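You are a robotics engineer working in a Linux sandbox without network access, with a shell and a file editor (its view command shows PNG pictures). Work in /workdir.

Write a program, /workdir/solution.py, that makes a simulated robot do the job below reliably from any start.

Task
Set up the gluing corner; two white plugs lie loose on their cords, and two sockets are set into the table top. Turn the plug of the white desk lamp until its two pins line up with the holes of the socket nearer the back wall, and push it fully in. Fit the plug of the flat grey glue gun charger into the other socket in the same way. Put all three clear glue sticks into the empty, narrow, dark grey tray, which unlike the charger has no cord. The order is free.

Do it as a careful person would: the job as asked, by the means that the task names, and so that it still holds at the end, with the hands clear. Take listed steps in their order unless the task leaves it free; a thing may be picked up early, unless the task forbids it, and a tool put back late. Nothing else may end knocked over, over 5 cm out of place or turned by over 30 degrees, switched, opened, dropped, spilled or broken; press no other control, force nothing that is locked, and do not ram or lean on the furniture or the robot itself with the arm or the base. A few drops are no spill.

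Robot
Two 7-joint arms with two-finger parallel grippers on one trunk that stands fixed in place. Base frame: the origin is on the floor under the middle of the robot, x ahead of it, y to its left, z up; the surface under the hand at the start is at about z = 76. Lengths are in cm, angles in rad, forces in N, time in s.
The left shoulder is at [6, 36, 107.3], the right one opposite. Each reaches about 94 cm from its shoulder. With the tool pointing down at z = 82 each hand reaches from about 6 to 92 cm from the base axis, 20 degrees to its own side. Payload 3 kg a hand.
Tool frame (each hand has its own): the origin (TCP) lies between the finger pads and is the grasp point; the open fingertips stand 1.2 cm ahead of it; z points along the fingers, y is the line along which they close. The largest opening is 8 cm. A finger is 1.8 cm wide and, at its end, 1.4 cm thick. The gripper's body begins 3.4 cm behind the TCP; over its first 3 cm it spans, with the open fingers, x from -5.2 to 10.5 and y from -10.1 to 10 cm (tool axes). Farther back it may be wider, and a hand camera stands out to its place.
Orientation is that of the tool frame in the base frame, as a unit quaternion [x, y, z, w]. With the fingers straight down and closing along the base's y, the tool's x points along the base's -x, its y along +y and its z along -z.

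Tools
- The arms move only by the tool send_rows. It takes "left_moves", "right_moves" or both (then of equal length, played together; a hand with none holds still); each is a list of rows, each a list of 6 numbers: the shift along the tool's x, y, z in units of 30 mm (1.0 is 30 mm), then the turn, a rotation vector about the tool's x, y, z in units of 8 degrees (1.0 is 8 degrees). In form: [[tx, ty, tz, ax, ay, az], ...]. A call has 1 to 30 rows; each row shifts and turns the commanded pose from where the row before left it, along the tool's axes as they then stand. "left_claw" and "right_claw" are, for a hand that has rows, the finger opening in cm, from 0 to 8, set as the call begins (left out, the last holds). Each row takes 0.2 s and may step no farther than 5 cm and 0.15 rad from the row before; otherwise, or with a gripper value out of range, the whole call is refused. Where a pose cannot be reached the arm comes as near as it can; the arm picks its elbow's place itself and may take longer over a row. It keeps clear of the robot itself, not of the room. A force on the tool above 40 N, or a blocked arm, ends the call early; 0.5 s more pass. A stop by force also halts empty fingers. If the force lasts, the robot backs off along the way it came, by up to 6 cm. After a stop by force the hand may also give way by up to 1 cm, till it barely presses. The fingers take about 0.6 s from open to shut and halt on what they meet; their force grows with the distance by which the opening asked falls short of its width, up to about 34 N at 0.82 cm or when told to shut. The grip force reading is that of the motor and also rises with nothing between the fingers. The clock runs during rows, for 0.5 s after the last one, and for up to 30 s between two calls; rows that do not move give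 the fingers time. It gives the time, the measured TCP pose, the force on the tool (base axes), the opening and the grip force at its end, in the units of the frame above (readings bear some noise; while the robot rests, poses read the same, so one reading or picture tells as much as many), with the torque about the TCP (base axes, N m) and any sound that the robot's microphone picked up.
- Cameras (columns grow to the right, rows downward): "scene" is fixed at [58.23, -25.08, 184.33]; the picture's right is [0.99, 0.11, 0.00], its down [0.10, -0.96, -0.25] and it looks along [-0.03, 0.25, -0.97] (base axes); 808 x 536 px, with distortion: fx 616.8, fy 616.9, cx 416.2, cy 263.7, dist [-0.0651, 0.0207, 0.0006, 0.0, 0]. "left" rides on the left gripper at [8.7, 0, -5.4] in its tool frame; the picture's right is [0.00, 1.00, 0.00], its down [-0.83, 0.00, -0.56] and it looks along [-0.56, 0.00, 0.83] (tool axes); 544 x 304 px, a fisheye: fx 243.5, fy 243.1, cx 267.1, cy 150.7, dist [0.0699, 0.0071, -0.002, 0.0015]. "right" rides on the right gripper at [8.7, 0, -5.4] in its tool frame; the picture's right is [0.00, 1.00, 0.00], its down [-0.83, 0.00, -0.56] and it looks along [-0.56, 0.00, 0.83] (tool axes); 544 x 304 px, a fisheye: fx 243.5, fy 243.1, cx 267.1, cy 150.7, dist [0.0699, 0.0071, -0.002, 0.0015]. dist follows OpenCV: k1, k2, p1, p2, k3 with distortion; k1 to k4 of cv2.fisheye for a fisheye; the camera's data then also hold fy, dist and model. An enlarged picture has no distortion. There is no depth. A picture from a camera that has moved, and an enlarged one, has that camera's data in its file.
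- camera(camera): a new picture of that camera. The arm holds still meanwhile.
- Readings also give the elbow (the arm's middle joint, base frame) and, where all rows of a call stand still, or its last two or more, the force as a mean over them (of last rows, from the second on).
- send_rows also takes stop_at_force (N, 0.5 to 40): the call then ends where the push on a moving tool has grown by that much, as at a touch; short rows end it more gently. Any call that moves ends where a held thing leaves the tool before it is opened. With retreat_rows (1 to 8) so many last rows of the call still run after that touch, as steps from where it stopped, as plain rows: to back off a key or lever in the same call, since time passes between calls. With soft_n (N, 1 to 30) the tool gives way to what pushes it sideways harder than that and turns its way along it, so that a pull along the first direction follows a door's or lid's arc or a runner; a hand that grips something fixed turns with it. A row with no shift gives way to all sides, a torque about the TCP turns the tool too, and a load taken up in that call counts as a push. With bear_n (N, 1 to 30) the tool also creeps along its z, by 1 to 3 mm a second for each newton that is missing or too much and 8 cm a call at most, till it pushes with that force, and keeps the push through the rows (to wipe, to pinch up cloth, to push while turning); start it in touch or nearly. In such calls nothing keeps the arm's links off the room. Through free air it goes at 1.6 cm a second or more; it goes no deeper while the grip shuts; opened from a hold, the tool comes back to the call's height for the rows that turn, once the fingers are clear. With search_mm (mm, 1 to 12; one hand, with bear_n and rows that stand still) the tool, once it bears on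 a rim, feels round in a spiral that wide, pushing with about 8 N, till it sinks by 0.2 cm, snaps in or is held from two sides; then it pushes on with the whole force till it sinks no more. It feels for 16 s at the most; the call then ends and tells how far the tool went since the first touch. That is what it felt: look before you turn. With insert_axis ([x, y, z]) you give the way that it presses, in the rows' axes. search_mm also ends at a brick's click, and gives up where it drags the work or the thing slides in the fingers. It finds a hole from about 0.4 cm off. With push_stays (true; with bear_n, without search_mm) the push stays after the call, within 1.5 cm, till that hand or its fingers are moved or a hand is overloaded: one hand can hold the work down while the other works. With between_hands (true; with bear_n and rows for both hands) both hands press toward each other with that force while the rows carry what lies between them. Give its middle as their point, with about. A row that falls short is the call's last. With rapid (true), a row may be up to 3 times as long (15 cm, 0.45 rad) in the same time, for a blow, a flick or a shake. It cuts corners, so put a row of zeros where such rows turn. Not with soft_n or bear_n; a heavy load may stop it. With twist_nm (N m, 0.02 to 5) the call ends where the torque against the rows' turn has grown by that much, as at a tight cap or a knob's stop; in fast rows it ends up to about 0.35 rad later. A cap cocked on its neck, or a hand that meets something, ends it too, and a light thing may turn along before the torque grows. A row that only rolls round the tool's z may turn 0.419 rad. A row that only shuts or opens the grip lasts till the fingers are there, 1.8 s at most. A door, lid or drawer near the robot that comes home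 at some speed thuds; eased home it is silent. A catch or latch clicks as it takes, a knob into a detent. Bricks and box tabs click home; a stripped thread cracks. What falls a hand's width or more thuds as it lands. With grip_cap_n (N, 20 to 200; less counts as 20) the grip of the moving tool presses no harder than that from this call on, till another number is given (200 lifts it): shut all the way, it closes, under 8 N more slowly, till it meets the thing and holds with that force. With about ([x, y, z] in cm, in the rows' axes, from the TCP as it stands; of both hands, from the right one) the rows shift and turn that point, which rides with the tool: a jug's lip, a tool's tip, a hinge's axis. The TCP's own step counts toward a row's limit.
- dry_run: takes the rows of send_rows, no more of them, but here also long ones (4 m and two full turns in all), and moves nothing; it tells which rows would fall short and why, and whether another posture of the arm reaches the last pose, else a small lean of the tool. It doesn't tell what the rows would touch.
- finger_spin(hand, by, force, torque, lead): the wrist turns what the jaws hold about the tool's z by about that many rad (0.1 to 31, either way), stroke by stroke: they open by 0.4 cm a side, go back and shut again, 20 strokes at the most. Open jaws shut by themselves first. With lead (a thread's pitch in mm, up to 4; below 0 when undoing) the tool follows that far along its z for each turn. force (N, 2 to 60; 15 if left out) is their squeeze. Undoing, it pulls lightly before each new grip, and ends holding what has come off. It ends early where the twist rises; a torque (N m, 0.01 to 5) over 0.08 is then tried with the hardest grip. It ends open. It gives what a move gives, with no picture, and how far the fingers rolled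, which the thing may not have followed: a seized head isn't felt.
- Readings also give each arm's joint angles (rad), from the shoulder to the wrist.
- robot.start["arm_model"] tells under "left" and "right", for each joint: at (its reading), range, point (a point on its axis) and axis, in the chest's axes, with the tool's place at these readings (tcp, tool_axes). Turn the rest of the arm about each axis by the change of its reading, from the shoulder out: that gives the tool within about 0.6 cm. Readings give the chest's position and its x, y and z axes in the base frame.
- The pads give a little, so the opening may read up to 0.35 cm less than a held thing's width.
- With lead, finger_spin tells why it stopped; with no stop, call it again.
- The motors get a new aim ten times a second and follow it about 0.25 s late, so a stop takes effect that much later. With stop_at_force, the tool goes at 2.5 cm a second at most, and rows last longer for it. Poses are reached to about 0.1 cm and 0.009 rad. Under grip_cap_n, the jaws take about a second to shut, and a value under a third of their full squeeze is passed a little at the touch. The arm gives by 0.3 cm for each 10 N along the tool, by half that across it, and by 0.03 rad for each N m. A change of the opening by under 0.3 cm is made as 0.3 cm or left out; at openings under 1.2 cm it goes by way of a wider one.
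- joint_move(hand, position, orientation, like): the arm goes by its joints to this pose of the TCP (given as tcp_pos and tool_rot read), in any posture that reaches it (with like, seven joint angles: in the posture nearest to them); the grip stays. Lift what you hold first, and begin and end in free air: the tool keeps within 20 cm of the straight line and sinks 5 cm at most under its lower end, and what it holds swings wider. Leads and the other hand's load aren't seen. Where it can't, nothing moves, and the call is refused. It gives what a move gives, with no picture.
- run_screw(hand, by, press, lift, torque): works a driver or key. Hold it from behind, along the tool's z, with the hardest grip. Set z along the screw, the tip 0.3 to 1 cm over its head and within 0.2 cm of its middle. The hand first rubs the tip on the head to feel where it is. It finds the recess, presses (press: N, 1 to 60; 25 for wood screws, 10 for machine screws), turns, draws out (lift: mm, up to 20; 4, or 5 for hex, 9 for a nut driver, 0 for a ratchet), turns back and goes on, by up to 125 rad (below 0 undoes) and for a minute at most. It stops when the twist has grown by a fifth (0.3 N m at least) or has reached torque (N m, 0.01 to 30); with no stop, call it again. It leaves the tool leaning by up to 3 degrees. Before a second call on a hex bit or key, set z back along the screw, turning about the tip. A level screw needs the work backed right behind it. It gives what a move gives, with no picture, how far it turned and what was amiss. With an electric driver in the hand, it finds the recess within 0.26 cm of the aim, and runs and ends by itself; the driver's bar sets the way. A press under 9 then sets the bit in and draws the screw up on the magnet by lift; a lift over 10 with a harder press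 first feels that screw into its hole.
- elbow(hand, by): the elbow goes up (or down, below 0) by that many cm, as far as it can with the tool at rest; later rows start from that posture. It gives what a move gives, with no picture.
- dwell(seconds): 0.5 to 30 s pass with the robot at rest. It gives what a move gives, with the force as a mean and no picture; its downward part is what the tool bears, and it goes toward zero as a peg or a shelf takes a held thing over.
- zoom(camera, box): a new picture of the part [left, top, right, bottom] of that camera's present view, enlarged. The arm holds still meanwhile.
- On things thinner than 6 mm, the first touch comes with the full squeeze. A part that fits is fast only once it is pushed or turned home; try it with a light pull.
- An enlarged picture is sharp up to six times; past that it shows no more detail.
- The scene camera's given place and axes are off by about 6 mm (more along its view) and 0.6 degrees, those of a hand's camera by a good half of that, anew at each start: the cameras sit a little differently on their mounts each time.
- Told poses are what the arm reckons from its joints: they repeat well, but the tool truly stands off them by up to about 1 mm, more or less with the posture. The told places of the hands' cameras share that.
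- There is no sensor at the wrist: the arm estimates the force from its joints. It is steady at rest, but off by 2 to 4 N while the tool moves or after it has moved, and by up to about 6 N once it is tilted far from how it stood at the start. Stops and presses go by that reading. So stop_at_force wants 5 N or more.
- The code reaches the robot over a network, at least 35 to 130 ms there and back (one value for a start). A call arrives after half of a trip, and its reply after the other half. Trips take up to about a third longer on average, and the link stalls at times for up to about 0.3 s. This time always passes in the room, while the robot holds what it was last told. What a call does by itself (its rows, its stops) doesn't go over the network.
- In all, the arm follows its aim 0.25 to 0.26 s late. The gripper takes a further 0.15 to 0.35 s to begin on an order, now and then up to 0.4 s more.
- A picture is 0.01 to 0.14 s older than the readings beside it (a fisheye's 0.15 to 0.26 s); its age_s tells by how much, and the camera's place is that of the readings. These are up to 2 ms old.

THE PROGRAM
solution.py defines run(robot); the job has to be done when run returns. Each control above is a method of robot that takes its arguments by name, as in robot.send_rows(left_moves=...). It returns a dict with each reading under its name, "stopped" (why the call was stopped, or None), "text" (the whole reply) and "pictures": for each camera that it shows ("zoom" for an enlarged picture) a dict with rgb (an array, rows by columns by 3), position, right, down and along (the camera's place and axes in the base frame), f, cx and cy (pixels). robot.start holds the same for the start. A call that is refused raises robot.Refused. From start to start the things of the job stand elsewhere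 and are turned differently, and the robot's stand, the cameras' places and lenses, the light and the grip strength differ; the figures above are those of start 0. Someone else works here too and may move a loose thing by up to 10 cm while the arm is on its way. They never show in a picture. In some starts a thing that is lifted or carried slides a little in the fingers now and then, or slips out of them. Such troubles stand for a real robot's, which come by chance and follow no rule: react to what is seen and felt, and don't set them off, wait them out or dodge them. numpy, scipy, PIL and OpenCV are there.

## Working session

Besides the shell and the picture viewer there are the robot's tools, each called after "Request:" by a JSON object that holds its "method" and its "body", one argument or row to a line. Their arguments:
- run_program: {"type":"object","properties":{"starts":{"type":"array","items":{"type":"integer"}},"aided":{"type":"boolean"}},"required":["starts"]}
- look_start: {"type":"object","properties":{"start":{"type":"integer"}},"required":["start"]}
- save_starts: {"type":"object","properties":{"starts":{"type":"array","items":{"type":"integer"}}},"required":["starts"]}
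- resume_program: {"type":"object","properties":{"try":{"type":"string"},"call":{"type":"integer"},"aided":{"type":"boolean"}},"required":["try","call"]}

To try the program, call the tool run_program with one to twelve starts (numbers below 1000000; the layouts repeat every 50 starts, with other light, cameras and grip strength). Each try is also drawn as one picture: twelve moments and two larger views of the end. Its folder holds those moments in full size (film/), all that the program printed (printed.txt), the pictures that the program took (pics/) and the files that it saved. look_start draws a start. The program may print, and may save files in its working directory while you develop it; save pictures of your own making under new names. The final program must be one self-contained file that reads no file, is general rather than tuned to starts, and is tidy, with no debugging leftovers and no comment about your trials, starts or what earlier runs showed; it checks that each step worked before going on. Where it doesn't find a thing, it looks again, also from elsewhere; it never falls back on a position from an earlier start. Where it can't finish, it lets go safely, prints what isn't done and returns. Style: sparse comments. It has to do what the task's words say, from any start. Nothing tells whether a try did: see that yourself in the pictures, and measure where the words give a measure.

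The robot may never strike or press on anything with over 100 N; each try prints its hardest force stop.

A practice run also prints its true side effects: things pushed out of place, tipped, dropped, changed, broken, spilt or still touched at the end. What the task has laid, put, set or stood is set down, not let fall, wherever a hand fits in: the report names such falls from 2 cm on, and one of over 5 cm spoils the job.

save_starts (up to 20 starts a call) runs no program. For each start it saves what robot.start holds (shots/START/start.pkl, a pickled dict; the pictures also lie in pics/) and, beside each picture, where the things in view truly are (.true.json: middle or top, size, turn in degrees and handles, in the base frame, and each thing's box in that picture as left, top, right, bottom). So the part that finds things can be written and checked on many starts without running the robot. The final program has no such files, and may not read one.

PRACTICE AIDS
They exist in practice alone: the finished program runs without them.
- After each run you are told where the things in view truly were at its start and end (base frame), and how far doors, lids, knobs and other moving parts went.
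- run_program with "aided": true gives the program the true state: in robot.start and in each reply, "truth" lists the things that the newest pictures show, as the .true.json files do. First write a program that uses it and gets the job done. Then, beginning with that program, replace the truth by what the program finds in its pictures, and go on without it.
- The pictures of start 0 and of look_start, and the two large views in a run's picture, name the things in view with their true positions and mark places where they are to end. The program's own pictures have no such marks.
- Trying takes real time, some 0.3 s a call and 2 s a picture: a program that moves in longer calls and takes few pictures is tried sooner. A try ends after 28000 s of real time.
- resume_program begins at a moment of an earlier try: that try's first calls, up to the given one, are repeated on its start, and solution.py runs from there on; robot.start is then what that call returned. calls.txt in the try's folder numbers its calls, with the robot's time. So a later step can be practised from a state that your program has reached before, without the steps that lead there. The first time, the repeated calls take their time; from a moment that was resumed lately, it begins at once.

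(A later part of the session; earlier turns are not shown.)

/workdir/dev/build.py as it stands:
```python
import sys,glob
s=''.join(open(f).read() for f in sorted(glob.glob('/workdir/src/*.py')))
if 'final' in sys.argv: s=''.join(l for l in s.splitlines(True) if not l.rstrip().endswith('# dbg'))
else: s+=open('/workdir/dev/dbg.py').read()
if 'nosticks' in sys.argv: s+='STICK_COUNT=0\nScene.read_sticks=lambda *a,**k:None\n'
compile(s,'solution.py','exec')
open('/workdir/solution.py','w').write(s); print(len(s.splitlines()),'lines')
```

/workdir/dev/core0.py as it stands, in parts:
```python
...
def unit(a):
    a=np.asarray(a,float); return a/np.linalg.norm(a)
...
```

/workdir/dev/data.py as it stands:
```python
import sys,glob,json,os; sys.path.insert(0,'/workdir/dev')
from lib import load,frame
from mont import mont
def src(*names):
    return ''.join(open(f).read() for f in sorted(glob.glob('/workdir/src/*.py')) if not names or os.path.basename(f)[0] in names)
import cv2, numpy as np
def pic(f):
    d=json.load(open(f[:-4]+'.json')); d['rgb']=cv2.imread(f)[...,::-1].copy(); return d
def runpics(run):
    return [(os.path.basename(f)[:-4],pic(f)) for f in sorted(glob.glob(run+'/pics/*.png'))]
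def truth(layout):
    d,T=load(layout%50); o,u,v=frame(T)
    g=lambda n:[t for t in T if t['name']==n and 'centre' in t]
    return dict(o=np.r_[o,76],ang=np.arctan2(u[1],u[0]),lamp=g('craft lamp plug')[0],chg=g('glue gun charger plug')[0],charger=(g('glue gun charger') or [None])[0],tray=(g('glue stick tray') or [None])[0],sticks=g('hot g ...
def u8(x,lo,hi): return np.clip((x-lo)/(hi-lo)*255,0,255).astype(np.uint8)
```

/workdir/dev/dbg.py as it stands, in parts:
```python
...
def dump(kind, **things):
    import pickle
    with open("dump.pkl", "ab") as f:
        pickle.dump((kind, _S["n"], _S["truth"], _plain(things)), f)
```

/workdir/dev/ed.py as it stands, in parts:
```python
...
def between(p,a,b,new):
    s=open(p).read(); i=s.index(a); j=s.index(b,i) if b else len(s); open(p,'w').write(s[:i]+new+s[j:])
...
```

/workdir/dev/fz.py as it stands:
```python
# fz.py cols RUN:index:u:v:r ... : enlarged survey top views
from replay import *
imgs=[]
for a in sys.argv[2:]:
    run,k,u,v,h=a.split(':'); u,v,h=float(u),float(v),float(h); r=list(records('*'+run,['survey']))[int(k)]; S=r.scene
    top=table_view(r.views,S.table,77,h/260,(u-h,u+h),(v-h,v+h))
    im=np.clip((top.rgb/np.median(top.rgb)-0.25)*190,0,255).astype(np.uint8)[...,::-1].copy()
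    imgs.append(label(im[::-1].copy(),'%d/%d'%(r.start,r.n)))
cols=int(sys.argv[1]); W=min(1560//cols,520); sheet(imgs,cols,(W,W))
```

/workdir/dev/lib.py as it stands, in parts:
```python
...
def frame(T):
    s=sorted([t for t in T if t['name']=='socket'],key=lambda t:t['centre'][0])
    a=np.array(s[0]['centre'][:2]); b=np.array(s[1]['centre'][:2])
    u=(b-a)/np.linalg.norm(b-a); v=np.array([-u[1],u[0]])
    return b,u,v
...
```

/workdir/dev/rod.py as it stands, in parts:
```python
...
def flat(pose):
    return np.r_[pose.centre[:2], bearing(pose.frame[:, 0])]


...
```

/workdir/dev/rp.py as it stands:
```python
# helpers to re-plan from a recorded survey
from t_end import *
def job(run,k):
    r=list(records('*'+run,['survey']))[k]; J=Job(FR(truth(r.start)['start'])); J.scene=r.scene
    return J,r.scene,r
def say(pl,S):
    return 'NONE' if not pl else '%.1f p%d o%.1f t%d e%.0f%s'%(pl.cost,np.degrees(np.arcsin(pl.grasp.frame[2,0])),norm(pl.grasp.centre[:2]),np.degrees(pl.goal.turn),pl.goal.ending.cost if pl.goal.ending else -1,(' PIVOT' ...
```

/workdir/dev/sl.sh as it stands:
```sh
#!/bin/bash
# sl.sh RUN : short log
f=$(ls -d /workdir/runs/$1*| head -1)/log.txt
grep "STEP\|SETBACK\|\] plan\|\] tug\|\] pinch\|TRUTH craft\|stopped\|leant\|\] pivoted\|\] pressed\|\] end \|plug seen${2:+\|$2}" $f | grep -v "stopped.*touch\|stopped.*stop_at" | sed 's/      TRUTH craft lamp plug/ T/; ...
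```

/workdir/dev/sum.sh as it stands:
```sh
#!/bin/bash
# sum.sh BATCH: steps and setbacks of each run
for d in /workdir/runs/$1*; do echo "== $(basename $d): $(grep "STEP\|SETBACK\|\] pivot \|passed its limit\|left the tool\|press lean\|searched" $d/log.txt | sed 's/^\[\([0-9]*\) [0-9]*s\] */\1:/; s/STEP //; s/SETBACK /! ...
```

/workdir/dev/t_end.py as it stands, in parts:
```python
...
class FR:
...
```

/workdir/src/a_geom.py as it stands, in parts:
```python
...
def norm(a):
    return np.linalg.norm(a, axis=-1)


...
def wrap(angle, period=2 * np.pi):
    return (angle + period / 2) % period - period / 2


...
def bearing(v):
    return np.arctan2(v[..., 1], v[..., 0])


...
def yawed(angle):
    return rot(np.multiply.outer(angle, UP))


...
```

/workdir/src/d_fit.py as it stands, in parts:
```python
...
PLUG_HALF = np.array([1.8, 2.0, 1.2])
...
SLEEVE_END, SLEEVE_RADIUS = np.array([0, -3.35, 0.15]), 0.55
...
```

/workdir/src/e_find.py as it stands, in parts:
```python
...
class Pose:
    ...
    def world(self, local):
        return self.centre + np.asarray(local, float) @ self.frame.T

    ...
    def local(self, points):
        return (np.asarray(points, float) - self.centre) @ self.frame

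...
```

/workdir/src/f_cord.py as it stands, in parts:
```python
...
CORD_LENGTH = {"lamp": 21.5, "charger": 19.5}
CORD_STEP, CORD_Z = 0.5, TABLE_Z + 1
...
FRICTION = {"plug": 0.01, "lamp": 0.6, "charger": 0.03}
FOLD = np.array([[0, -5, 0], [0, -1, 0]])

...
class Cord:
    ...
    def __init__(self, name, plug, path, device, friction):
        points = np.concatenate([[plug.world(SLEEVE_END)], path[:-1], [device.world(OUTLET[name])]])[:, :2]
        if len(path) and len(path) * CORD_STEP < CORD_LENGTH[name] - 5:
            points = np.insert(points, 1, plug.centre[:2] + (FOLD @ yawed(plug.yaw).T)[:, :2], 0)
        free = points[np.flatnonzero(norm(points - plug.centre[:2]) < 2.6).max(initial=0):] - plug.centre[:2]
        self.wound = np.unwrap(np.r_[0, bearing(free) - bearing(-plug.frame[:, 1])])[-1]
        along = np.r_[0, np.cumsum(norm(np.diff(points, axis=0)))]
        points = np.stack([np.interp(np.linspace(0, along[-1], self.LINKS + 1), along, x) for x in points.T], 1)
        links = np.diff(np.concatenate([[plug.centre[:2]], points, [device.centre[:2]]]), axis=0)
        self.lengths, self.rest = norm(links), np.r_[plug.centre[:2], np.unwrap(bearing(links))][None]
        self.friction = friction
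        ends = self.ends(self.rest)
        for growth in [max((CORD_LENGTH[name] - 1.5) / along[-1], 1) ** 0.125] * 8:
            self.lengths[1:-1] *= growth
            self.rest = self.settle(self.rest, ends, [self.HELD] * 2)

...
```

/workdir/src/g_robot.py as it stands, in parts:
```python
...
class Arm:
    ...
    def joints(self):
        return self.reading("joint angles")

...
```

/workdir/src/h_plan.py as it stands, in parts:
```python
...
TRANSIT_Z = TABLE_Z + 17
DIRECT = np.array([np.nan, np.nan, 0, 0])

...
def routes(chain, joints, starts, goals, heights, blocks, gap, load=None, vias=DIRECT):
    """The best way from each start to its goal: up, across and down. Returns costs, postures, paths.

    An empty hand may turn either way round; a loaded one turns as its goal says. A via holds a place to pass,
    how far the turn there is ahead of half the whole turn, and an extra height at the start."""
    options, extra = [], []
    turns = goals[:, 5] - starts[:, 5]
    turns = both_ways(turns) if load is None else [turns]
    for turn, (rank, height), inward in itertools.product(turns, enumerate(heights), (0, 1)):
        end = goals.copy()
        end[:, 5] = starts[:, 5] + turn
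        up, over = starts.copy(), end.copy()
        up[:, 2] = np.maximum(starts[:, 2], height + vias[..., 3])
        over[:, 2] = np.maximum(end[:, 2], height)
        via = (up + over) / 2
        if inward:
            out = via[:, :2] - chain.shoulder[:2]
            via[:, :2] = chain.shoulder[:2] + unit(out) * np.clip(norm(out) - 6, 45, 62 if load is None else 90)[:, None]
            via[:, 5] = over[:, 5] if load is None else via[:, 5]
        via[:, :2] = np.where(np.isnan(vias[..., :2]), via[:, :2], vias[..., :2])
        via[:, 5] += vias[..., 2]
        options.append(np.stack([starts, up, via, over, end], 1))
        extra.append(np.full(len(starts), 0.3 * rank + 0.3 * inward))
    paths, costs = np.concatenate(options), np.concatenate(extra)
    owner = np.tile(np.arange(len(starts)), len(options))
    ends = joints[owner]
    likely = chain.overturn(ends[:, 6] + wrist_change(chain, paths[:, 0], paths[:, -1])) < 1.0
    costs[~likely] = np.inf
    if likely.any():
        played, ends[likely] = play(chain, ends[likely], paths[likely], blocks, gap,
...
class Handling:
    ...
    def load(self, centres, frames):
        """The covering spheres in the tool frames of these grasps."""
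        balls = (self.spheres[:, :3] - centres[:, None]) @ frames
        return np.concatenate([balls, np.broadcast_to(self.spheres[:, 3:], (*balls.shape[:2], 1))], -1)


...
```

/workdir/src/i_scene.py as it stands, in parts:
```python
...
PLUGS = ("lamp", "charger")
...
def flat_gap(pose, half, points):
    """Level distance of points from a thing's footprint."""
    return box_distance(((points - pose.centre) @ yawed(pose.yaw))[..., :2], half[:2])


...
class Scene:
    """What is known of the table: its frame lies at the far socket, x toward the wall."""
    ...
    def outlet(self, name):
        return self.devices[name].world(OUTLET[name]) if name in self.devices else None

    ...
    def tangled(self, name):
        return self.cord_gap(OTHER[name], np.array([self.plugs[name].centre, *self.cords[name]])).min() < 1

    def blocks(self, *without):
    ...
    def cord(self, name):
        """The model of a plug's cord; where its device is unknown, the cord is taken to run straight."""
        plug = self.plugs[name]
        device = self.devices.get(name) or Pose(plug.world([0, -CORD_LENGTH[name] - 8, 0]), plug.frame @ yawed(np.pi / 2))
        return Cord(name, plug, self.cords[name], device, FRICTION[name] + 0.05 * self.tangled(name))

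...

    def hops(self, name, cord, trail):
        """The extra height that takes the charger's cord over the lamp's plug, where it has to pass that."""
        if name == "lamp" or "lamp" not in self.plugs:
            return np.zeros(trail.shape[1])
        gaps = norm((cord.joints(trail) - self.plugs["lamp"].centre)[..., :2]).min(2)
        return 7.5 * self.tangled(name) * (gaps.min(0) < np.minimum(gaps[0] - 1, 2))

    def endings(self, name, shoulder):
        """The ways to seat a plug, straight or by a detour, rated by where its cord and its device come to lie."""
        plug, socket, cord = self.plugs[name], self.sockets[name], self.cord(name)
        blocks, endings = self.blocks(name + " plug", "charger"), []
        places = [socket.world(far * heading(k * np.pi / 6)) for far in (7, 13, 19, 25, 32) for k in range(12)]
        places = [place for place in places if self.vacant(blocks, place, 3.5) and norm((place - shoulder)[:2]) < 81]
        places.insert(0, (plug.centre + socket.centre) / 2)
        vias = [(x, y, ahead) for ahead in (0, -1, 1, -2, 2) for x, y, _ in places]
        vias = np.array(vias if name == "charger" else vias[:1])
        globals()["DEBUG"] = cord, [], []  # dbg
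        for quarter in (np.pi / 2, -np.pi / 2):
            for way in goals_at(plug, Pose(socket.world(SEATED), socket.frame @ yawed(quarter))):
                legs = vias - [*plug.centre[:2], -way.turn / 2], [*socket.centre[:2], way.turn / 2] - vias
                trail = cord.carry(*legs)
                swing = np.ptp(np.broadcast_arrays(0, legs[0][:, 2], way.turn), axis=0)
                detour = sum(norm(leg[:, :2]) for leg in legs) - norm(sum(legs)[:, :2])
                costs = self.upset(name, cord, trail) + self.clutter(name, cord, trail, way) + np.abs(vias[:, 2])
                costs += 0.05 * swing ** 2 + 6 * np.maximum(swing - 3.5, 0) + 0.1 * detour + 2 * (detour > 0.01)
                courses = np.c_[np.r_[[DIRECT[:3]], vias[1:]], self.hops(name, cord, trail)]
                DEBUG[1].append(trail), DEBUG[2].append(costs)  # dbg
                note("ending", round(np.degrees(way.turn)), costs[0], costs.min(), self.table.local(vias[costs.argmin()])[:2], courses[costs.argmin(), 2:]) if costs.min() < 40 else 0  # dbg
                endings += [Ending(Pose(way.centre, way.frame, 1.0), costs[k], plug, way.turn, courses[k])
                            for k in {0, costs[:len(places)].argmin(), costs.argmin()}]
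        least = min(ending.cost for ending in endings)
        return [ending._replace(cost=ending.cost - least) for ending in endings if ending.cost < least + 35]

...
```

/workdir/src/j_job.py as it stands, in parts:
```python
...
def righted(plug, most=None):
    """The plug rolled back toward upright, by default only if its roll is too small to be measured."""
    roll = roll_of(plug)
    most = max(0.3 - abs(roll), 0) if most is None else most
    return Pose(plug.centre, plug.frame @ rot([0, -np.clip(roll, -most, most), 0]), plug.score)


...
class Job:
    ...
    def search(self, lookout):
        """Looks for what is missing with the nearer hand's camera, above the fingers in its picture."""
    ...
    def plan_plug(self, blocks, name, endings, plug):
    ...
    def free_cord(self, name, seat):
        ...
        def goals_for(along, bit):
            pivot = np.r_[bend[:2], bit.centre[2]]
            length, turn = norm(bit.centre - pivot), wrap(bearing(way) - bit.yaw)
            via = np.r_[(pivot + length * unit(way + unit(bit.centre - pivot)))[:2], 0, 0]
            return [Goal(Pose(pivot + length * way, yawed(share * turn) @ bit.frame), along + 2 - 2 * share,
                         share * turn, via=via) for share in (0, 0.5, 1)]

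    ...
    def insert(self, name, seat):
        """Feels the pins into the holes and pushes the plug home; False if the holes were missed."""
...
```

```bash
cd /workdir/dev; cat replay.py; cat > t8.py <<'EOF'
from replay import *
import pickle,glob
def scenes(run):
    R=[]
    with open(run+'/dump.pkl','rb') as f:
        try:
            while True: R.append(pickle.load(f))
        except EOFError: pass
    return [(r[1],mk(r[3][1]['scene'])) for r in R if r[0]=='survey']
def mk(x):
    t,v=x
    if t=='pose': return Pose(*v)
    if t=='view': return None
    if t=='scene':
        o=Scene(mk(v['table'])); vars(o).update({k:mk(w) for k,w in v.items()})
        for n,h in o.homes.items(): o.plugs[n]=h
        return o
    if t=='dict': return {k:mk(w) for k,w in v.items()}
    if t=='list': return [mk(w) for w in v]
    return v
def latest():
    L={}
    for d in sorted(glob.glob('/workdir/runs/*_start*')):
        if int(d.split('/')[-1][:3])>=48 and os.path.exists(d+'/dump.pkl') and 'table ' in open(d+'/log.txt').read(300): L[int(d.split('start')[1])%50]=d
    return L
if __name__=='__main__':
  for i,d in sorted(latest().items()):
    S=scenes(d)[0][1]; s='%2d'%i
    for n in PLUGS:
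        if n not in S.plugs or S.outlet(n) is None: s+=' | none'; continue
        p=S.plugs[n]; o=S.outlet(n); L=len(S.cords[n])*CORD_STEP
        s+=' | %s len %4.1f%s at %s nose %4d rel %4d dist %.0f'%(n[0],L,'*' if 0<L<CORD_LENGTH[n]-5 else ' ',S.table.local(p.centre)[:2].round(),np.degrees(bearing(S.table.frame.T@p.frame[:,1])),np.degrees(wrap(bearing(o-p.centre)-bearing(p.frame[:,1]))),norm((o-p.centre)[:2]))
        g=flat_gap(p,PLUG_HALF,S.cords[n]); s+=' under %.1f%s'%((g<0).sum()*0.5,'!' if (g<0).sum()>2 else '')
    if '*' in s or '!' in s or i in (26,18,32): print(s,'R %.0f'%norm((S.table.centre-[6,-36,0])[:2]))
EOF
OMP_NUM_THREADS=1 python3 t8.py
```

```text
import sys,time,pickle,types; sys.path.insert(0,'/workdir/dev')
from data import *
exec(src())
def note(*a): pass
check=dump=note_call=note
np.set_printoptions(precision=2,suppress=True,linewidth=170)
def records(pattern,kinds):
    for run in sorted(glob.glob(f'/workdir/runs/{pattern}')):
        if not os.path.exists(run+'/dump.pkl'): continue
        if not os.path.exists(run+'/keys.json'):
            json.dump({int(cv2.imread(f)[::7,::11].astype(int).sum()):f for f in glob.glob(run+'/pics/*.png')},open(run+'/keys.json','w'))
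        keys=json.load(open(run+'/keys.json'))
        def make(x):
            t,v=x
            if t=='view':
                o=View.__new__(View); vars(o).update(v); o.cache={}; o.file=keys[str(v['key'])]; o.rgb=cv2.imread(o.file)[...,::-1].copy(); return o
            if t=='pose': return Pose(*v)
            if t=='scene':
                o=Scene(make(v['table'])); vars(o).update({k:make(w) for k,w in v.items()}); return o
            if t=='dict': return {k:make(w) for k,w in v.items()}
            if t=='list': return [make(w) for w in v]
            return v
        with open(run+'/dump.pkl','rb') as f:
            while True:
                try: kind,n,tr,things=pickle.load(f)
                except EOFError: break
                if kind in kinds:
                    try: r=types.SimpleNamespace(**make(things))
                    except (KeyError,TypeError): break
                    r.kind,r.n,r.truth,r.run=kind,n,tr or [],os.path.basename(run); r.start=int(run.split('start')[-1]); yield r
def nearest(r,name,p):
    T=[t for t in r.truth if t['name'].endswith(name) and 'centre' in t and t.get('size')]
    return min(T,key=lambda t:norm(np.array(t['centre'])-p)) if T else None
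def draw_plug(view,pose,img=None,colour=(0,0,255)):
    img=view.rgb[...,::-1].copy() if img is None else img
    pts,w=FINE_PLUG.outline(pose.local(view.position)[None])[:2]
    for p in view.project(pose.world(pts[0][w[0]>0])): cv2.circle(img,(int(round(p[0])),int(round(p[1]))),1,colour,-1)
    return img
def sheet(imgs,cols,size=(400,400),out='/workdir/dev/a.png'):
    imgs=[cv2.resize(i,size,interpolation=cv2.INTER_AREA) for i in imgs]; imgs+=[imgs[0]*0]*(-len(imgs)%cols)
    cv2.imwrite(out,np.vstack([np.hstack(imgs[i:i+cols]) for i in range(0,len(imgs),cols)]))
def label(img,text,s=0.8): cv2.putText(img,str(text),(5,int(28*s)),0,s,(0,255,255),2); return img
 1 | l len 19.0  at [-7. 10.] nose  -48 rel  111 dist 8 under 4.0! | c len 19.0  at [-47.   2.] nose  121 rel  -90 dist 16 under 0.0 R 88
 2 | l len 20.0  at [0. 8.] nose  -60 rel  173 dist 10 under 3.0! | c len 17.5  at [-11.  -4.] nose -167 rel -106 dist 11 under 0.0 R 86
 5 | l len 20.0  at [-8.  4.] nose  -15 rel   85 dist 14 under 4.0! | c len 17.5  at [-26.  20.] nose -103 rel   79 dist 13 under 0.0 R 91
 6 | l len 14.0* at [-8.  3.] nose  -89 rel  161 dist 15 under 0.0 | c len 18.5  at [-23.  10.] nose  154 rel -148 dist 17 under 0.0 R 85
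 9 | l len 20.5  at [2. 9.] nose -107 rel -128 dist 10 under 0.0 | c len 17.5  at [-54.   5.] nose  -16 rel  -19 dist 9 under 2.0! R 83
11 | l len 19.5  at [ 0. 13.] nose -115 rel -113 dist 5 under 5.0! | c len 18.0  at [-17.  16.] nose -164 rel   98 dist 14 under 0.0 R 83
12 | l len 15.0* at [-5. 13.] nose   36 rel   39 dist 4 under 4.0! | c len 18.0  at [-40.  -5.] nose   69 rel  -18 dist 9 under 2.5! R 90
16 | l len 20.5  at [-19.  13.] nose    9 rel    2 dist 16 under 4.0! | c len 19.0  at [-39.   5.] nose   85 rel  -37 dist 12 under 0.0 R 85
18 | l len 10.5* at [-24.  16.] nose  173 rel -170 dist 18 under 0.0 | c len 16.0  at [-10.   7.] nose  -74 rel -107 dist 12 under 0.0 R 81
19 | l len 19.5  at [-9.  7.] nose   60 rel    2 dist 11 under 4.0! | c len 17.5  at [-21.  15.] nose   49 rel  137 dist 16 under 0.0 R 79
20 | l len 18.0  at [-8.  3.] nose  -66 rel  146 dist 14 under 2.5! | c len 17.0  at [-20.   7.] nose  118 rel -116 dist 16 under 0.0 R 90
22 | l len 15.5* at [-11.   6.] nose -119 rel -173 dist 12 under 0.0 | c len 15.5  at [-41.   6.] nose  157 rel -123 dist 10 under 0.0 R 85
24 | l len 21.0  at [-20.  21.] nose   47 rel  -60 dist 17 under 0.0 | c len 15.0  at [-30.   7.] nose  141 rel  -23 dist 6 under 4.5! R 78
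25 | l len 15.0* at [-5. 11.] nose  -34 rel  111 dist 6 under 2.5! | c len 18.0  at [-25.  17.] nose  -11 rel -135 dist 9 under 0.0 R 87
26 | l len 20.0  at [-6. 11.] nose    5 rel   64 dist 6 under 4.5! | c len 18.0  at [-14.   0.] nose  -75 rel  176 dist 14 under 0.0 R 82
32 | l len 21.0  at [ 4. 10.] nose   24 rel  114 dist 10 under 0.0 | c len 17.0  at [-9.  6.] nose  148 rel   -1 dist 8 under 2.0! R 90
33 | l len 20.0  at [-19.  25.] nose   70 rel  -99 dist 17 under 0.0 | c len 18.0  at [-42.  -3.] nose   47 rel   12 dist 8 under 3.5! R 88
35 | l len 21.0  at [ 0. 11.] nose   79 rel   51 dist 7 under 0.0 | c len 19.5  at [-47.  -2.] nose   34 rel  -28 dist 9 under 4.0! R 77
45 | l len 20.5  at [ 3. 13.] nose   69 rel   83 dist 9 under 0.0 | c len 18.0  at [-11.   1.] nose  161 rel  -16 dist 12 under 4.0! R 78
```

```bash
cd /workdir; cat > /tmp/e.py <<'EOF'
import sys; sys.path.insert(0,'dev'); from ed import *
sub(H,'DIRECT = np.array([np.nan, np.nan, 0, 0])','DIRECT = np.array([np.nan, np.nan, 0, 0, 0])')
sub(H,'and an extra height at the start."""','and extra heights at the start and there."""')
sub(H,'''        via[:, 5] += vias[..., 2]
''','''        via[:, 2] = np.maximum(via[:, 2], height + vias[..., 4])
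        via[:, 5] += vias[..., 2]
''')
sub(J,'unit(bit.centre - pivot)))[:2], 0, 0]','unit(bit.centre - pivot)))[:2], 0, 0, 0]')
between(I,'    def hops(self','    def endings(','''    def hops(self, name, cord, trail):
        """Extra heights that take the charger's cord over the lamp's plug, or let a folded cord drop clear of the pins."""
        if name == "lamp" and cord.folded:
            span = norm((self.plugs[name].world(SLEEVE_END) - self.outlet(name))[:2])
            return [[np.clip(np.sqrt(max(CORD_LENGTH[name] ** 2 - span ** 2, 0)) - 7.5, 0, 6), 6]]
        if name == "lamp" or "lamp" not in self.plugs:
            return np.zeros((trail.shape[1], 2))
        gaps = norm((cord.joints(trail) - self.plugs["lamp"].centre)[..., :2]).min(2)
        return np.outer(self.tangled(name) * (gaps.min(0) < np.minimum(gaps[0] - 1, 2)), [7.5, 0])

''')
sub(I,'''                courses = np.c_[np.r_[[DIRECT[:3]], vias[1:]], self.hops(name, cord, trail)]
''','''                courses = np.c_[np.r_[[DIRECT[:3]], vias[1:]], self.hops(name, cord, trail)]
                if courses[0, 4]:
                    courses[0, 2] = 0.3 * way.turn
''')
sub(F,'''        if len(path) and len(path) * CORD_STEP < CORD_LENGTH[name] - 5:
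            points = np.insert(points, 1, plug.centre[:2] + (FOLD @ yawed(plug.yaw).T)[:, :2], 0)
        free = points[np.flatnonzero(norm(points - plug.centre[:2]) < 2.6).max(initial=0):] - plug.centre[:2]
        self.wound = np.unwrap(np.r_[0, bearing(free) - bearing(-plug.frame[:, 1])])[-1]
''','''        flat = Pose(plug.centre, yawed(plug.yaw))
        if len(path) and len(path) * CORD_STEP < CORD_LENGTH[name] - 5:
            points = np.insert(points, 1, flat.world(FOLD)[:, :2], 0)
        spans = norm(points - plug.centre[:2])
        free = points[np.flatnonzero(spans < 2.6).max(initial=0):]
        self.wound = np.unwrap(np.r_[0, bearing(free - plug.centre[:2]) - bearing(-plug.frame[:, 1])])[-1]
        self.folded = spans.min() < 2
        if self.folded and name == "lamp":
            self.wound = wrap(self.wound)
            points = np.concatenate([points[:1], flat.world(OPEN_FOLD * [np.sign(self.wound), 1, 1])[:, :2], free[1:]])
''')
sub(F,'FOLD = np.array([[0, -5, 0], [0, -1, 0]])','FOLD, OPEN_FOLD = np.array([[[0, -5, 0], [0, -1, 0]], [[0.6, -4.2, 0], [1.8, -3, 0]]])')
EOF
python3 /tmp/e.py; cat > dev/t9.py <<'EOF'
# t9.py l|c layouts: plan from the survey before the step
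from t8 import *
from rp import FR,say
def prep(i,name):
    d=latest()[i]; log=open(d+'/log.txt').read()
    n=int(re.search(r'\[(\d+) \d+s\] STEP '+name,log)[1]); S=[s for k,s in scenes(d) if k<=n][-1]
    J=Job(FR(truth(i)['start'])); J.scene=S; return J,S
def one(a):
    i,name=a; J,S=prep(i,name); En=S.endings(name,J.rig.arms[0].chain.shoulder); C,tr,c=Scene.endings.__globals__['DEBUG']
    pl=J.plan_plug(S.blocks(name+' plug'),name,En,righted(S.plugs[name]))
    return '%2d f%d w%4d min %.0f '%(i,C.folded,np.degrees(C.wound),np.min(c))+' '.join('%d=%.0f'%(np.degrees(e.turn),e.cost) for e in sorted(En,key=lambda e:e.cost)[:4])+' %s | '%En[0].via[3:]+say(pl,S)
if __name__=='__main__':
    from multiprocessing import Pool
    for s in Pool(2).map(one,[(i,{'l':'lamp','c':'charger'}[sys.argv[1]]) for i in eval(sys.argv[2])]): print(s)
EOF
cd dev; OMP_NUM_THREADS=1 python3 t9.py l "[1,2,5,6,11,12,16,19,20,22,25,26]"
```

```text
 1 f1 w -68 min 2 48=0 -131=12 [6. 6.] | NONE
 2 f1 w  -3 min 31 63=0 -116=2 -296=5 [6. 6.] | 14.9 p42 o0.0 t29 e-1 FETCH [-9.  7.]
 5 f1 w -97 min 9 10=0 -169=1 190=30 [6. 6.] | 37.6 p0 o1.0 t0 e-1 FETCH [-8.  1.]
 6 f1 w -17 min 10 89=0 -90=5 [6. 6.] | 1.4 p32 o0.0 t89 e0
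11 f1 w  66 min 3 -64=0 115=11 [6. 6.] | 21.6 p52 o2.6 t-29 e-1 FETCH [-4.  8.]
12 f1 w-141 min 2 -36=0 -216=9 [6. 6.] | 6.4 p45 o1.1 t-36 e0
16 f1 w-177 min 12 -189=0 -9=0 170=29 [2.4 6. ] | 3.3 p25 o0.0 t-9 e0
19 f1 w-177 min 2 -60=0 -240=16 [6. 6.] | 0.5 p-10 o0.0 t-60 e0
20 f1 w -33 min 6 66=0 -113=7 [6. 6.] | 6.2 p45 o0.6 t66 e0 skew 11
22 f1 w   6 min 2 120=0 -59=14 [6. 6.] | 4.7 p18 o0.6 t120 e0
25 f1 w -68 min 3 34=0 -145=11 [6. 6.] | 4.3 p51 o0.0 t34 e0 skew 11
26 f1 w-115 min 2 -5=0 -185=13 [6. 6.] | 1.4 p32 o0.0 t-5 e0
```

```bash
cd /workdir; python3 dev/build.py nosticks
```

```text
2736 lines
```

Request:
{"method": "run_program", "body": {
  "starts": [616,620,605,626],
  "aided": true
}}

```text
start 616: the program ran to its end; ended at 183 s after 109 calls; force stops 0; side effects: none; picture: runs/063_start616/film.png
truly, at the start (base frame, cm): glue gun charger plug middle [63.4, -7.2, 78.1], turned -44.0 degrees; socket middle [75.6, -23.5, 75.8], turned -130.0 degrees; craft lamp plug middle [84.7, -13.5, 78.0], turned -121.0 degrees; socket middle [90.5, -36.0, 75.8], turned -130.0 degrees; hot glue stick middle [68.7, 33.8, 76.3], turned -59.0 degrees; glue stick tray top [64.5, 8.3, 76.2], turned -26.0 degrees; hot glue stick middle [43.2, -1.9, 76.3], turned -74.0 degrees; hot glue stick middle [57.6, 14.6, 76.3], turned 55.0 degrees; glue stick tray middle [64.5, 8.3, 76.9], turned -26.0 degrees; glue gun charger cord middle [66.6, -9.5, 78.1]; polishing cloth middle [50.6, -49.8, 88.3], its own corners [[49.2, -31.5, 88.3], [32.9, -50.4, 88.3], [51.8, -67.1, 88.3], [68.1, -48.2, 88.4]], 100% lying open; silicone glue mat middle [90.3, 19.6, 76.1], turned -127.0 degrees; glue gun charger middle [80.5, -3.6, 77.0], turned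 -163.0 degrees; spray paint button middle [74.7, -52.7, 104.4], slid to -0.0 (shut 0.0, open 0.2); silver spray paint middle [74.7, -52.7, 95.8], turned -130.0 degrees; glue gun trigger middle [89.2, 50.6, 83.6], slid to -0.0 (shut 0.0, open 0.8)
truly, at the end (base frame, cm): glue gun charger plug middle [75.6, -23.5, 77.2], turned 50.0 degrees; socket middle [75.6, -23.5, 75.8], turned -130.0 degrees; craft lamp plug middle [90.5, -36.0, 77.2], turned -130.0 degrees; socket middle [90.5, -36.0, 75.8], turned -130.0 degrees; hot glue stick middle [68.7, 33.8, 76.3], turned -59.0 degrees; glue stick tray top [64.5, 8.3, 76.2], turned -26.0 degrees; hot glue stick middle [43.2, -1.9, 76.3], turned -74.0 degrees; hot glue stick middle [57.6, 14.6, 76.3], turned 55.0 degrees; polishing cloth middle [50.6, -49.8, 88.3], its own corners [[49.2, -31.5, 88.3], [32.9, -50.4, 88.3], [51.8, -67.1, 88.3], [68.1, -48.2, 88.4]], 100% lying open; spray bottle middle [64.9, -62.8, 101.5], turned -130.0 degrees; acrylic ice crystal middle [53.2, -77.2, 104.5], turned -166.0 degrees; thread spool middle [53.3, -77.2, 98.6], turned 30.0 degrees; second left findings cabinet drawer middle [55.5, -79.0, 105.5], slid to 0.0 (shut 0.0, open 12.5); spray paint button middle [74.7, -52.7, 104.4], slid to -0.0 (shut 0.0, open 0.2); thread spool middle [53.3, -77.2, 91.3], turned -130.0 degrees; third left findings cabinet drawer middle [55.5, -79.0, 98.2], slid to 0.0 (shut 0.0, open 12.5)
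truly, parts that move: spray paint button slides from 0 (shut) to 2 (open) mm: -0 at the start, -0 to -0 on the way, -0 at the end; glue gun trigger slides from 0 (shut) to 8 (open) mm: -0 at the start, -0 to -0 on the way, -0 at the end; top craft chest drawer slides from 0 (shut) to 343 (open) mm: 0 at the start, 0 to 0 on the way, 0 at the end; lamp key slides from 0 (shut) to 2 (open) mm: -0 at the start, -0 to -0 on the way, -0 at the end; second left findings cabinet drawer slides from 0 (shut) to 125 (open) mm: 0 at the start, 0 to 0 on the way, 0 at the end; third left findings cabinet drawer slides from 0 (shut) to 125 (open) mm: 0 at the start, 0 to 0 on the way, 0 at the end

start 620: the program ran to its end; ended at 1163 s after 611 calls; force stops 1, the hardest at 44 N; side effects: none; picture: runs/063_start620/film.png
truly, at the start (base frame, cm): glue gun charger plug middle [74.7, -17.0, 78.1], turned 30.0 degrees; socket middle [75.3, -24.3, 75.8], turned -89.0 degrees; craft lamp plug middle [86.9, -20.6, 78.1], turned -155.0 degrees; socket middle [94.7, -23.8, 75.8], turned -89.0 degrees; hot glue stick middle [35.9, 9.2, 76.3], turned -68.0 degrees; glue stick tray top [43.8, -4.8, 76.2], turned -13.0 degrees; hot glue stick middle [40.5, -28.1, 76.3], turned 18.0 degrees; hot glue stick middle [43.8, 8.1, 76.3], turned 93.0 degrees; glue stick tray middle [43.8, -4.8, 76.9], turned -13.0 degrees; silicone glue mat middle [58.0, 17.9, 76.1], turned -86.0 degrees; glue gun charger cord middle [82.1, -20.2, 77.7]; polishing cloth middle [73.7, -60.5, 88.3], its own corners [[60.6, -47.7, 88.3], [60.8, -72.6, 88.3], [86.0, -72.7, 88.3], [85.9, -47.8, 88.4]], 100% lying open; cordless glue gun middle [36.8, 38.7, 82.4], turned -89.0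 degrees; lamp arm middle [85.0, 22.6, 117.2], turned to -60.0 degrees (shut -60.0, open 60.0)
truly, at the end (base frame, cm): glue gun charger plug middle [75.3, -24.3, 77.2], turned 91.0 degrees; socket middle [75.3, -24.3, 75.8], turned -89.0 degrees; craft lamp plug middle [94.7, -23.8, 77.2], turned 91.0 degrees; socket middle [94.7, -23.8, 75.8], turned -89.0 degrees; hot glue stick middle [35.9, 9.2, 76.3], turned -68.0 degrees; glue stick tray top [43.8, -4.8, 76.2], turned -13.0 degrees; hot glue stick middle [40.5, -28.1, 76.3], turned 18.0 degrees; hot glue stick middle [43.8, 8.1, 76.3], turned 93.0 degrees; cordless glue gun middle [36.8, 38.7, 82.4], turned -89.0 degrees; jewelled butterfly candle holder middle [58.4, 52.7, 77.8], turned 155.0 degrees; four-stone rhinestone strip middle [53.4, 60.3, 76.1], turned 107.0 degrees; large rhinestone sheet middle [56.8, 62.3, 76.0], turned -71.0 degrees; tweezers middle [52.8, 70.2, 76.5], turned 8.0 degrees; tweezers leg middle [52.1, 70.6, 76.4], turned to -0.0 degrees (shut 0.0, open 4.0); polishing cloth middle [73.7, -60.5, 88.3], its own corners [[60.6, -47.7, 88.3], [60.8, -72.6, 88.3], [86.0, -72.7, 88.3], [85.9, -47.8, 88.4]], 100% lying open; wax gem picker middle [54.0, 73.8, 76.3], turned -3.0 degrees
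truly, parts that move: lamp arm turns from -60 (shut) to 60 (open) degrees: -60 at the start, -60 to -60 on the way, -60 at the end; lamp key slides from 0 (shut) to 2 (open) mm: -0 at the start, -0 to -0 on the way, -0 at the end; tweezers leg turns from 0 (shut) to 4 (open) degrees: -0 at the start, -0 to -0 on the way, -0 at the end; glue gun trigger slides from 0 (shut) to 8 (open) mm: -0 at the start, -0 to -0 on the way, -0 at the end
Setback (lamp): the cord cannot be reached
Setback (lamp): the cord cannot be reached
Setback (lamp): the cord cannot be reached
Setback (lamp): the thing slipped out
Setback (lamp): the plug stands on its cord
Setback (lamp): the plug stands on its cord

start 605: the program ran to its end; ended at 789 s after 359 calls; force stops 0; side effects: none; picture: runs/063_start605/film.png
truly, at the start (base frame, cm): glue gun charger plug middle [67.6, 2.5, 78.1], turned 169.0 degrees; socket middle [74.8, -16.9, 75.8], turned -87.0 degrees; craft lamp plug middle [85.9, -12.4, 78.0], turned -101.0 degrees; socket middle [94.2, -15.9, 75.8], turned -87.0 degrees; hot glue stick middle [42.0, 3.2, 76.3], turned 132.0 degrees; glue stick tray top [29.6, 19.0, 76.2], turned 108.0 degrees; hot glue stick middle [27.6, -10.4, 76.3], turned -132.0 degrees; hot glue stick middle [41.2, 20.8, 76.3], turned -51.0 degrees; lamp arm middle [83.0, 30.3, 117.2], turned to -60.0 degrees (shut -60.0, open 60.0); silicone glue mat middle [56.1, 24.7, 76.1], turned -84.0 degrees; glue gun charger cord middle [73.3, 3.8, 77.1]; plain butterfly candle holder middle [85.3, 28.7, 81.4], turned -95.0 degrees; lamp key middle [85.1, 8.7, 78.0], slid to -0.0 (shut 0.0, open 0.2); craft lamp middle [89.9, 8.9, 95.9], turned -87.0 degrees; polishing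 cloth middle [74.4, -53.2, 88.3], its own corners [[60.9, -40.8, 88.3], [61.9, -65.7, 88.3], [87.1, -65.0, 88.3], [86.1, -40.1, 88.4]], 100% lying open; spray paint button middle [94.0, -38.9, 104.4], slid to -0.0 (shut 0.0, open 0.2)
truly, at the end (base frame, cm): glue gun charger plug middle [74.8, -16.9, 77.2], turned -87.0 degrees; socket middle [74.8, -16.9, 75.8], turned -87.0 degrees; craft lamp plug middle [89.9, -17.0, 78.9], turned 94.0 degrees; socket middle [94.2, -15.9, 75.8], turned -87.0 degrees; hot glue stick middle [42.0, 3.2, 76.3], turned 132.0 degrees; glue stick tray top [29.6, 19.0, 76.2], turned 108.0 degrees; hot glue stick middle [27.6, -10.4, 76.3], turned -132.0 degrees; hot glue stick middle [41.2, 20.8, 76.3], turned -51.0 degrees; cordless glue gun middle [34.3, 44.8, 82.4], turned -87.0 degrees; glue gun charger cord middle [71.1, -11.9, 77.1]; glue gun charger middle [82.2, -3.1, 77.0], turned -165.0 degrees; craft lamp cord middle [92.4, -9.4, 77.2]; lamp key middle [85.1, 8.6, 78.0], slid to -0.0 (shut 0.0, open 0.2); craft lamp middle [89.9, 8.9, 95.9], turned -86.0 degrees; jewelled butterfly candle holder middle [55.5, 59.4, 77.8], turned 157.0 degrees; three-stone rhinestone strip middle [47.8, 64.0, 76.1], turned -141.0 degrees
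truly, parts that move: lamp arm turns from -60 (shut) to 60 (open) degrees: -60 at the start, -60 to -60 on the way, -60 at the end; lamp key slides from 0 (shut) to 2 (open) mm: -0 at the start, -0 to -0 on the way, -0 at the end; spray paint button slides from 0 (shut) to 2 (open) mm: -0 at the start, -0 to -0 on the way, -0 at the end; tweezers leg turns from 0 (shut) to 4 (open) degrees: -0 at the start, -0 to -0 on the way, -0 at the end; glue gun switch slides from 0 (shut) to 7 (open) mm: 0 at the start, 0 to 0 on the way, 0 at the end; spray bottle trigger turns from 0 (shut) to 20 (open) degrees: -0 at the start, -0 to -0 on the way, -0 at the end; glue gun trigger slides from 0 (shut) to 8 (open) mm: -0 at the start, -0 to -0 on the way, -0 at the end
Setback (lamp): the cord cannot be reached
Setback (lamp): the cord cannot be reached
Setback (lamp): the plug stands on its cord
Setback (lamp): the plug is not where it was
Setback (lamp): the plug is not where it was
Setback (lamp): the plug is not where it was
Not done: the lamp's plug is not in its socket

start 626: the program ran to its end; ended at 238 s after 120 calls; force stops 0; side effects: none; picture: runs/063_start626/film.png
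truly, at the start (base frame, cm): glue gun charger plug middle [77.3, -26.7, 78.1], turned 153.0 degrees; socket middle [72.6, -23.4, 75.8], turned -130.0 degrees; craft lamp plug middle [90.0, -23.7, 78.1], turned -125.0 degrees; socket middle [87.6, -35.9, 75.8], turned -130.0 degrees; hot glue stick middle [78.8, 30.0, 76.3], turned -112.0 degrees; glue stick tray top [56.3, 15.5, 76.2], turned -112.0 degrees; hot glue stick middle [50.5, 23.5, 76.3], turned -100.0 degrees; hot glue stick middle [63.2, 32.6, 76.3], turned 55.0 degrees; glue stick tray middle [56.3, 15.5, 76.9], turned -112.0 degrees; spray paint button middle [71.7, -52.6, 104.4], slid to -0.0 (shut 0.0, open 0.2); silver spray paint middle [71.7, -52.6, 95.8], turned -130.0 degrees; polishing cloth middle [47.7, -49.8, 88.3], its own corners [[46.2, -31.5, 88.3], [29.9, -50.4, 88.3], [48.9, -67.1, 88.3], [65.1, -48.2, 88.4]], 100% lying open; spray bottle trigger middle [64.3, -59.9, 110.5], turned to -0.0 degrees (shut 0.0, open 20.0); spray bottle middle [62.0, -62.8, 101.5], turned -130.0 degrees; silicone glue mat middle [87.2, 19.8, 76.1], turned -127.0 degrees; glue gun charger cord middle [79.2, -17.8, 78.3]
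truly, at the end (base frame, cm): glue gun charger plug middle [72.6, -23.4, 77.2], turned -130.0 degrees; socket middle [72.6, -23.4, 75.8], turned -130.0 degrees; craft lamp plug middle [87.6, -35.9, 77.2], turned -130.0 degrees; socket middle [87.6, -35.9, 75.8], turned -130.0 degrees; hot glue stick middle [78.8, 30.0, 76.3], turned -112.0 degrees; glue stick tray top [56.3, 15.5, 76.2], turned -112.0 degrees; hot glue stick middle [50.5, 23.5, 76.3], turned -100.0 degrees; hot glue stick middle [63.2, 32.6, 76.3], turned 55.0 degrees; polishing cloth middle [47.7, -49.8, 88.3], its own corners [[46.2, -31.5, 88.3], [29.9, -50.4, 88.3], [48.9, -67.1, 88.3], [65.1, -48.2, 88.4]], 100% lying open; spray bottle trigger middle [64.3, -59.9, 110.5], turned to -0.0 degrees (shut 0.0, open 20.0); spray paint button middle [71.7, -52.6, 104.4], slid to -0.0 (shut 0.0, open 0.2); spray bottle middle [62.0, -62.8, 101.5], turned -130.0 degrees; silver spray paint middle [71.7, -52.6, 95.8], turned -130.0 degrees; glue gun charger cord middle [66.3, -18.4, 77.8]; acrylic ice crystal middle [50.3, -77.1, 104.5], turned -166.0 degrees
truly, parts that move: spray paint button slides from 0 (shut) to 2 (open) mm: -0 at the start, -0 to -0 on the way, -0 at the end; spray bottle trigger turns from 0 (shut) to 20 (open) degrees: -0 at the start, -0 to -0 on the way, -0 at the end; top craft chest drawer slides from 0 (shut) to 343 (open) mm: 0 at the start, 0 to 0 on the way, 0 at the end; bottom left findings cabinet drawer slides from 0 (shut) to 125 (open) mm: 0 at the start, 0 to 0 on the way, 0 at the end; lamp key slides from 0 (shut) to 2 (open) mm: -0 at the start, -0 to -0 on the way, -0 at the end
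Setback (lamp): the thing slipped out
Setback (lamp): the thing slipped out
```

```bash
cd /workdir; dev/sum.sh 063 | cut -c1-400
```

```text
== 063_start605: 17:charger 56:lamp 64:pivot 99:press 124:!the cord cannot be reached 131:lamp 157:press 181:!the cord cannot be reached 188:lamp 207:lamp 227:lamp 256:press 288:!the plug stands on its cord 301:lamp 305:!the plug is not where it was 314:lamp 316:!the plug is not where it was 324:lamp 326:!the plug is not where it was 339:searched (-62 8) False 345:searched (-62 40) False 349:searc
Not done: the lamp's plug is not in its socket
== 063_start616: 17:lamp 46:press 70:charger 
== 063_start620: 19:charger 55:lamp 87:press 114:!the cord cannot be reached 123:lamp 151:press 179:!the cord cannot be reached 188:lamp 209:lamp 233:lamp 241:pivot 272:press 301:!the cord cannot be reached 316:lamp 337:lamp 358:lamp 386:lamp 395:SLIP 395:!the thing slipped out 411:lamp 446:44N 450:press 477:!the plug stands on its cord 486:lamp 520:press 549:!the plug stands on its cord 558:lamp 
== 063_start626: 14:lamp 23:SLIP 24:!the thing slipped out 31:charger 66:lamp 75:SLIP 76:!the thing slipped out 84:lamp 
```

```bash
cd /workdir; for r in 063_start620 063_start605; do dev/sl.sh $r "ending\|seat tilt\|pivot tilt\|strand" | grep -v " T err\| row \|Tc err" | awk '/STEP lamp/{c++} c>=1&&c<=2' | cut -c1-110; done; cd dev; python3 fz.py 6 063_start620:1:-4:7:11 063_start620:2:-2:7:11 063_start620:4:-2:7:11 063_start605:1:-4:7:11 063_start605:2:-2:7:11 063_start605:4:-2:7:11; cp a.png b.png; cd ..; grep -n "" runs/063_start620/calls.txt | sed -n 56,80p | cut -d: -f2 | tr '\n' ';'; ls runs/063_start620/pics/*.png | sed -n 38,56p | xargs -n1 basename | tr '\n' ' '
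```

```text
[55] STEP lamp
[55] ending -113 12.44 12.44 [-3.84 1.59] [-0.59 6.00 6.00]
[55] ending 67 6.29 6.29 [-3.84 1.59] [0.35 6.00 6.00]
[55] plan 7.30 grasp [-0.00 -0.60 0.55] 45.00 skew 11.00 goal [0.00 0.00 1.20] turn 66.86
[57] plug seen [-0.24 0.04 -0.20] 0.52 13.87
[57] plan 6.19 grasp [-0.00 -0.60 0.55] 45.00 skew 11.00 goal [0.00 0.00 1.20] turn 66.54
[63] seat tilt 0.00 via [nan nan] [0.35 6.00 6.00]
[84] end 1.35 [22.43 4.13 -2.93] False
[100] pressed [0.03 -0.02 0.71] False
[114] strand [[-2.77 0.19] [-4.27 0.19] [-5.72 -0.11] [-7.10 -0.69]]
[114] SETBACK the cord cannot be reached
[123] STEP lamp
[123] ending -179 9.56 9.56 [0.03 -0.04] [-0.94 5.85 6.00]
[123] ending 1 39.74 39.74 [0.03 -0.04] [0.00 5.85 6.00]
[123] plan 36.25 grasp [-0.00 -1.10 0.42] 39.00 skew 0.00 goal [0.00 0.00 1.20] turn 0.51
[125] plug seen [-0.21 0.03 0.41] 0.43 0.00
[125] plan 35.35 grasp [-0.00 -1.10 0.42] 39.00 skew 0.00 goal [0.00 0.00 1.20] turn 0.05
[131] seat tilt 0.00 via [nan nan] [0.00 5.85 6.00]
[148] end 0.81 [3.79 1.20 1.78] False
[165] pressed [-0.28 0.22 0.77] False
[179] strand [[-2.77 0.19] [-4.26 0.29] [-5.75 0.19] [-7.11 -0.39]]
[179] SETBACK the cord cannot be reached
[56] STEP lamp
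[56] ending -166 10.79 10.79 [-4.21 1.98] [-0.87 6.00 6.00]
[56] ending 194 38.20 38.20 [-4.21 1.98] [1.01 6.00 6.00]
[56] ending 14 11.35 11.35 [-4.21 1.98] [0.07 6.00 6.00]
[56] plan 16.69 grasp [-0.00 -1.10 0.42] 0.00 skew -22.00 goal [-6.39 -0.00 1.99] turn 13.78
[58] plug seen [-0.24 0.13 0.05] 0.50 24.83
[58] plan 16.11 grasp [-0.00 -1.10 0.42] 0.00 skew -22.00 goal [-6.39 -0.00 1.99] turn 15.36
[64] pivot tilt 28.65 via [nan nan] [0.07 6.00 6.00]
[68] pivoted [-14.96 2.49 4.91] [-0.20 0.00 0.12] lean [30.80 30.68] rel [-4.44 -40.85 -0.73]
[71] seat tilt 0.00 via [nan nan] [0.00 0.00 0.00]
[79] seat tilt 5.16 via [nan nan] [0.00 0.00 0.00]
[96] end 1.32 [6.21 1.75 0.18] False
[112] pressed [0.06 -0.28 0.44] False
[124] strand [[-2.49 0.39] [-3.90 0.88] [-5.39 0.98] [-6.80 0.49]]
[124] SETBACK the cord cannot be reached
[131] STEP lamp
[131] ending -180 9.57 9.57 [0.01 0.05] [-0.94 5.54 6.00]
[131] ending 0 37.54 37.54 [0.01 0.05] [-0.00 5.54 6.00]
[131] plan 38.65 grasp [-0.00 -1.10 0.42] 45.00 skew 0.00 goal [0.00 0.00 1.20] turn -0.01
[133] plug seen [-0.13 0.18 -0.40] 0.39 0.00
[133] plan 38.33 grasp [-0.00 -1.10 0.42] 45.00 skew 0.00 goal [0.00 0.00 1.20] turn -0.17
[139] seat tilt 0.00 via [nan nan] [-0.00 5.54 6.00]
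[154] end 1.30 [6.40 1.45 2.01] False
[169] pressed [-0.14 -0.32 0.41] False
[181] strand [[-2.49 0.39] [-3.87 0.98] [-5.36 1.08] [-6.81 0.78]]
[181] SETBACK the cord cannot be reached
56 99.3 s send_rows;57 99.4 s zoom;58 102.1 s send_rows;59 104.0 s send_rows;60 105.7 s send_rows;61 105.8 s zoom;62 108.1 s send_rows;63 108.2 s zoom;64 113.7 s send_rows;65 115.2 s elbow;66 115.3 s zoom;67 115.6 s zoom;68 117.7 s send_rows;69 117.8 s zoom;70 119.3 s send_rows;71 120.6 s send_rows;72 122.4 s send_rows;73 123.8 s send_rows;74 125.2 s send_rows;75 126.6 s send_rows;76 128.0 s send_rows;77 129.4 s send_rows;78 130.8 s send_rows;79 132.2 s send_rows;80 133.6 s send_rows;075_zoom.png 079_zoom.png 080_zoom.png 082_zoom.png 100_zoom.png 123_zoom.png 126_scene.png 127_zoom.png 128_zoom.png 129_zoom.png 130_zoom.png 131_zoom.png 132_zoom.png 133_zoom.png 134_zoom.png 135_scene.png 136_zoom.png 137_zoom.png 138_zoom.png 
```

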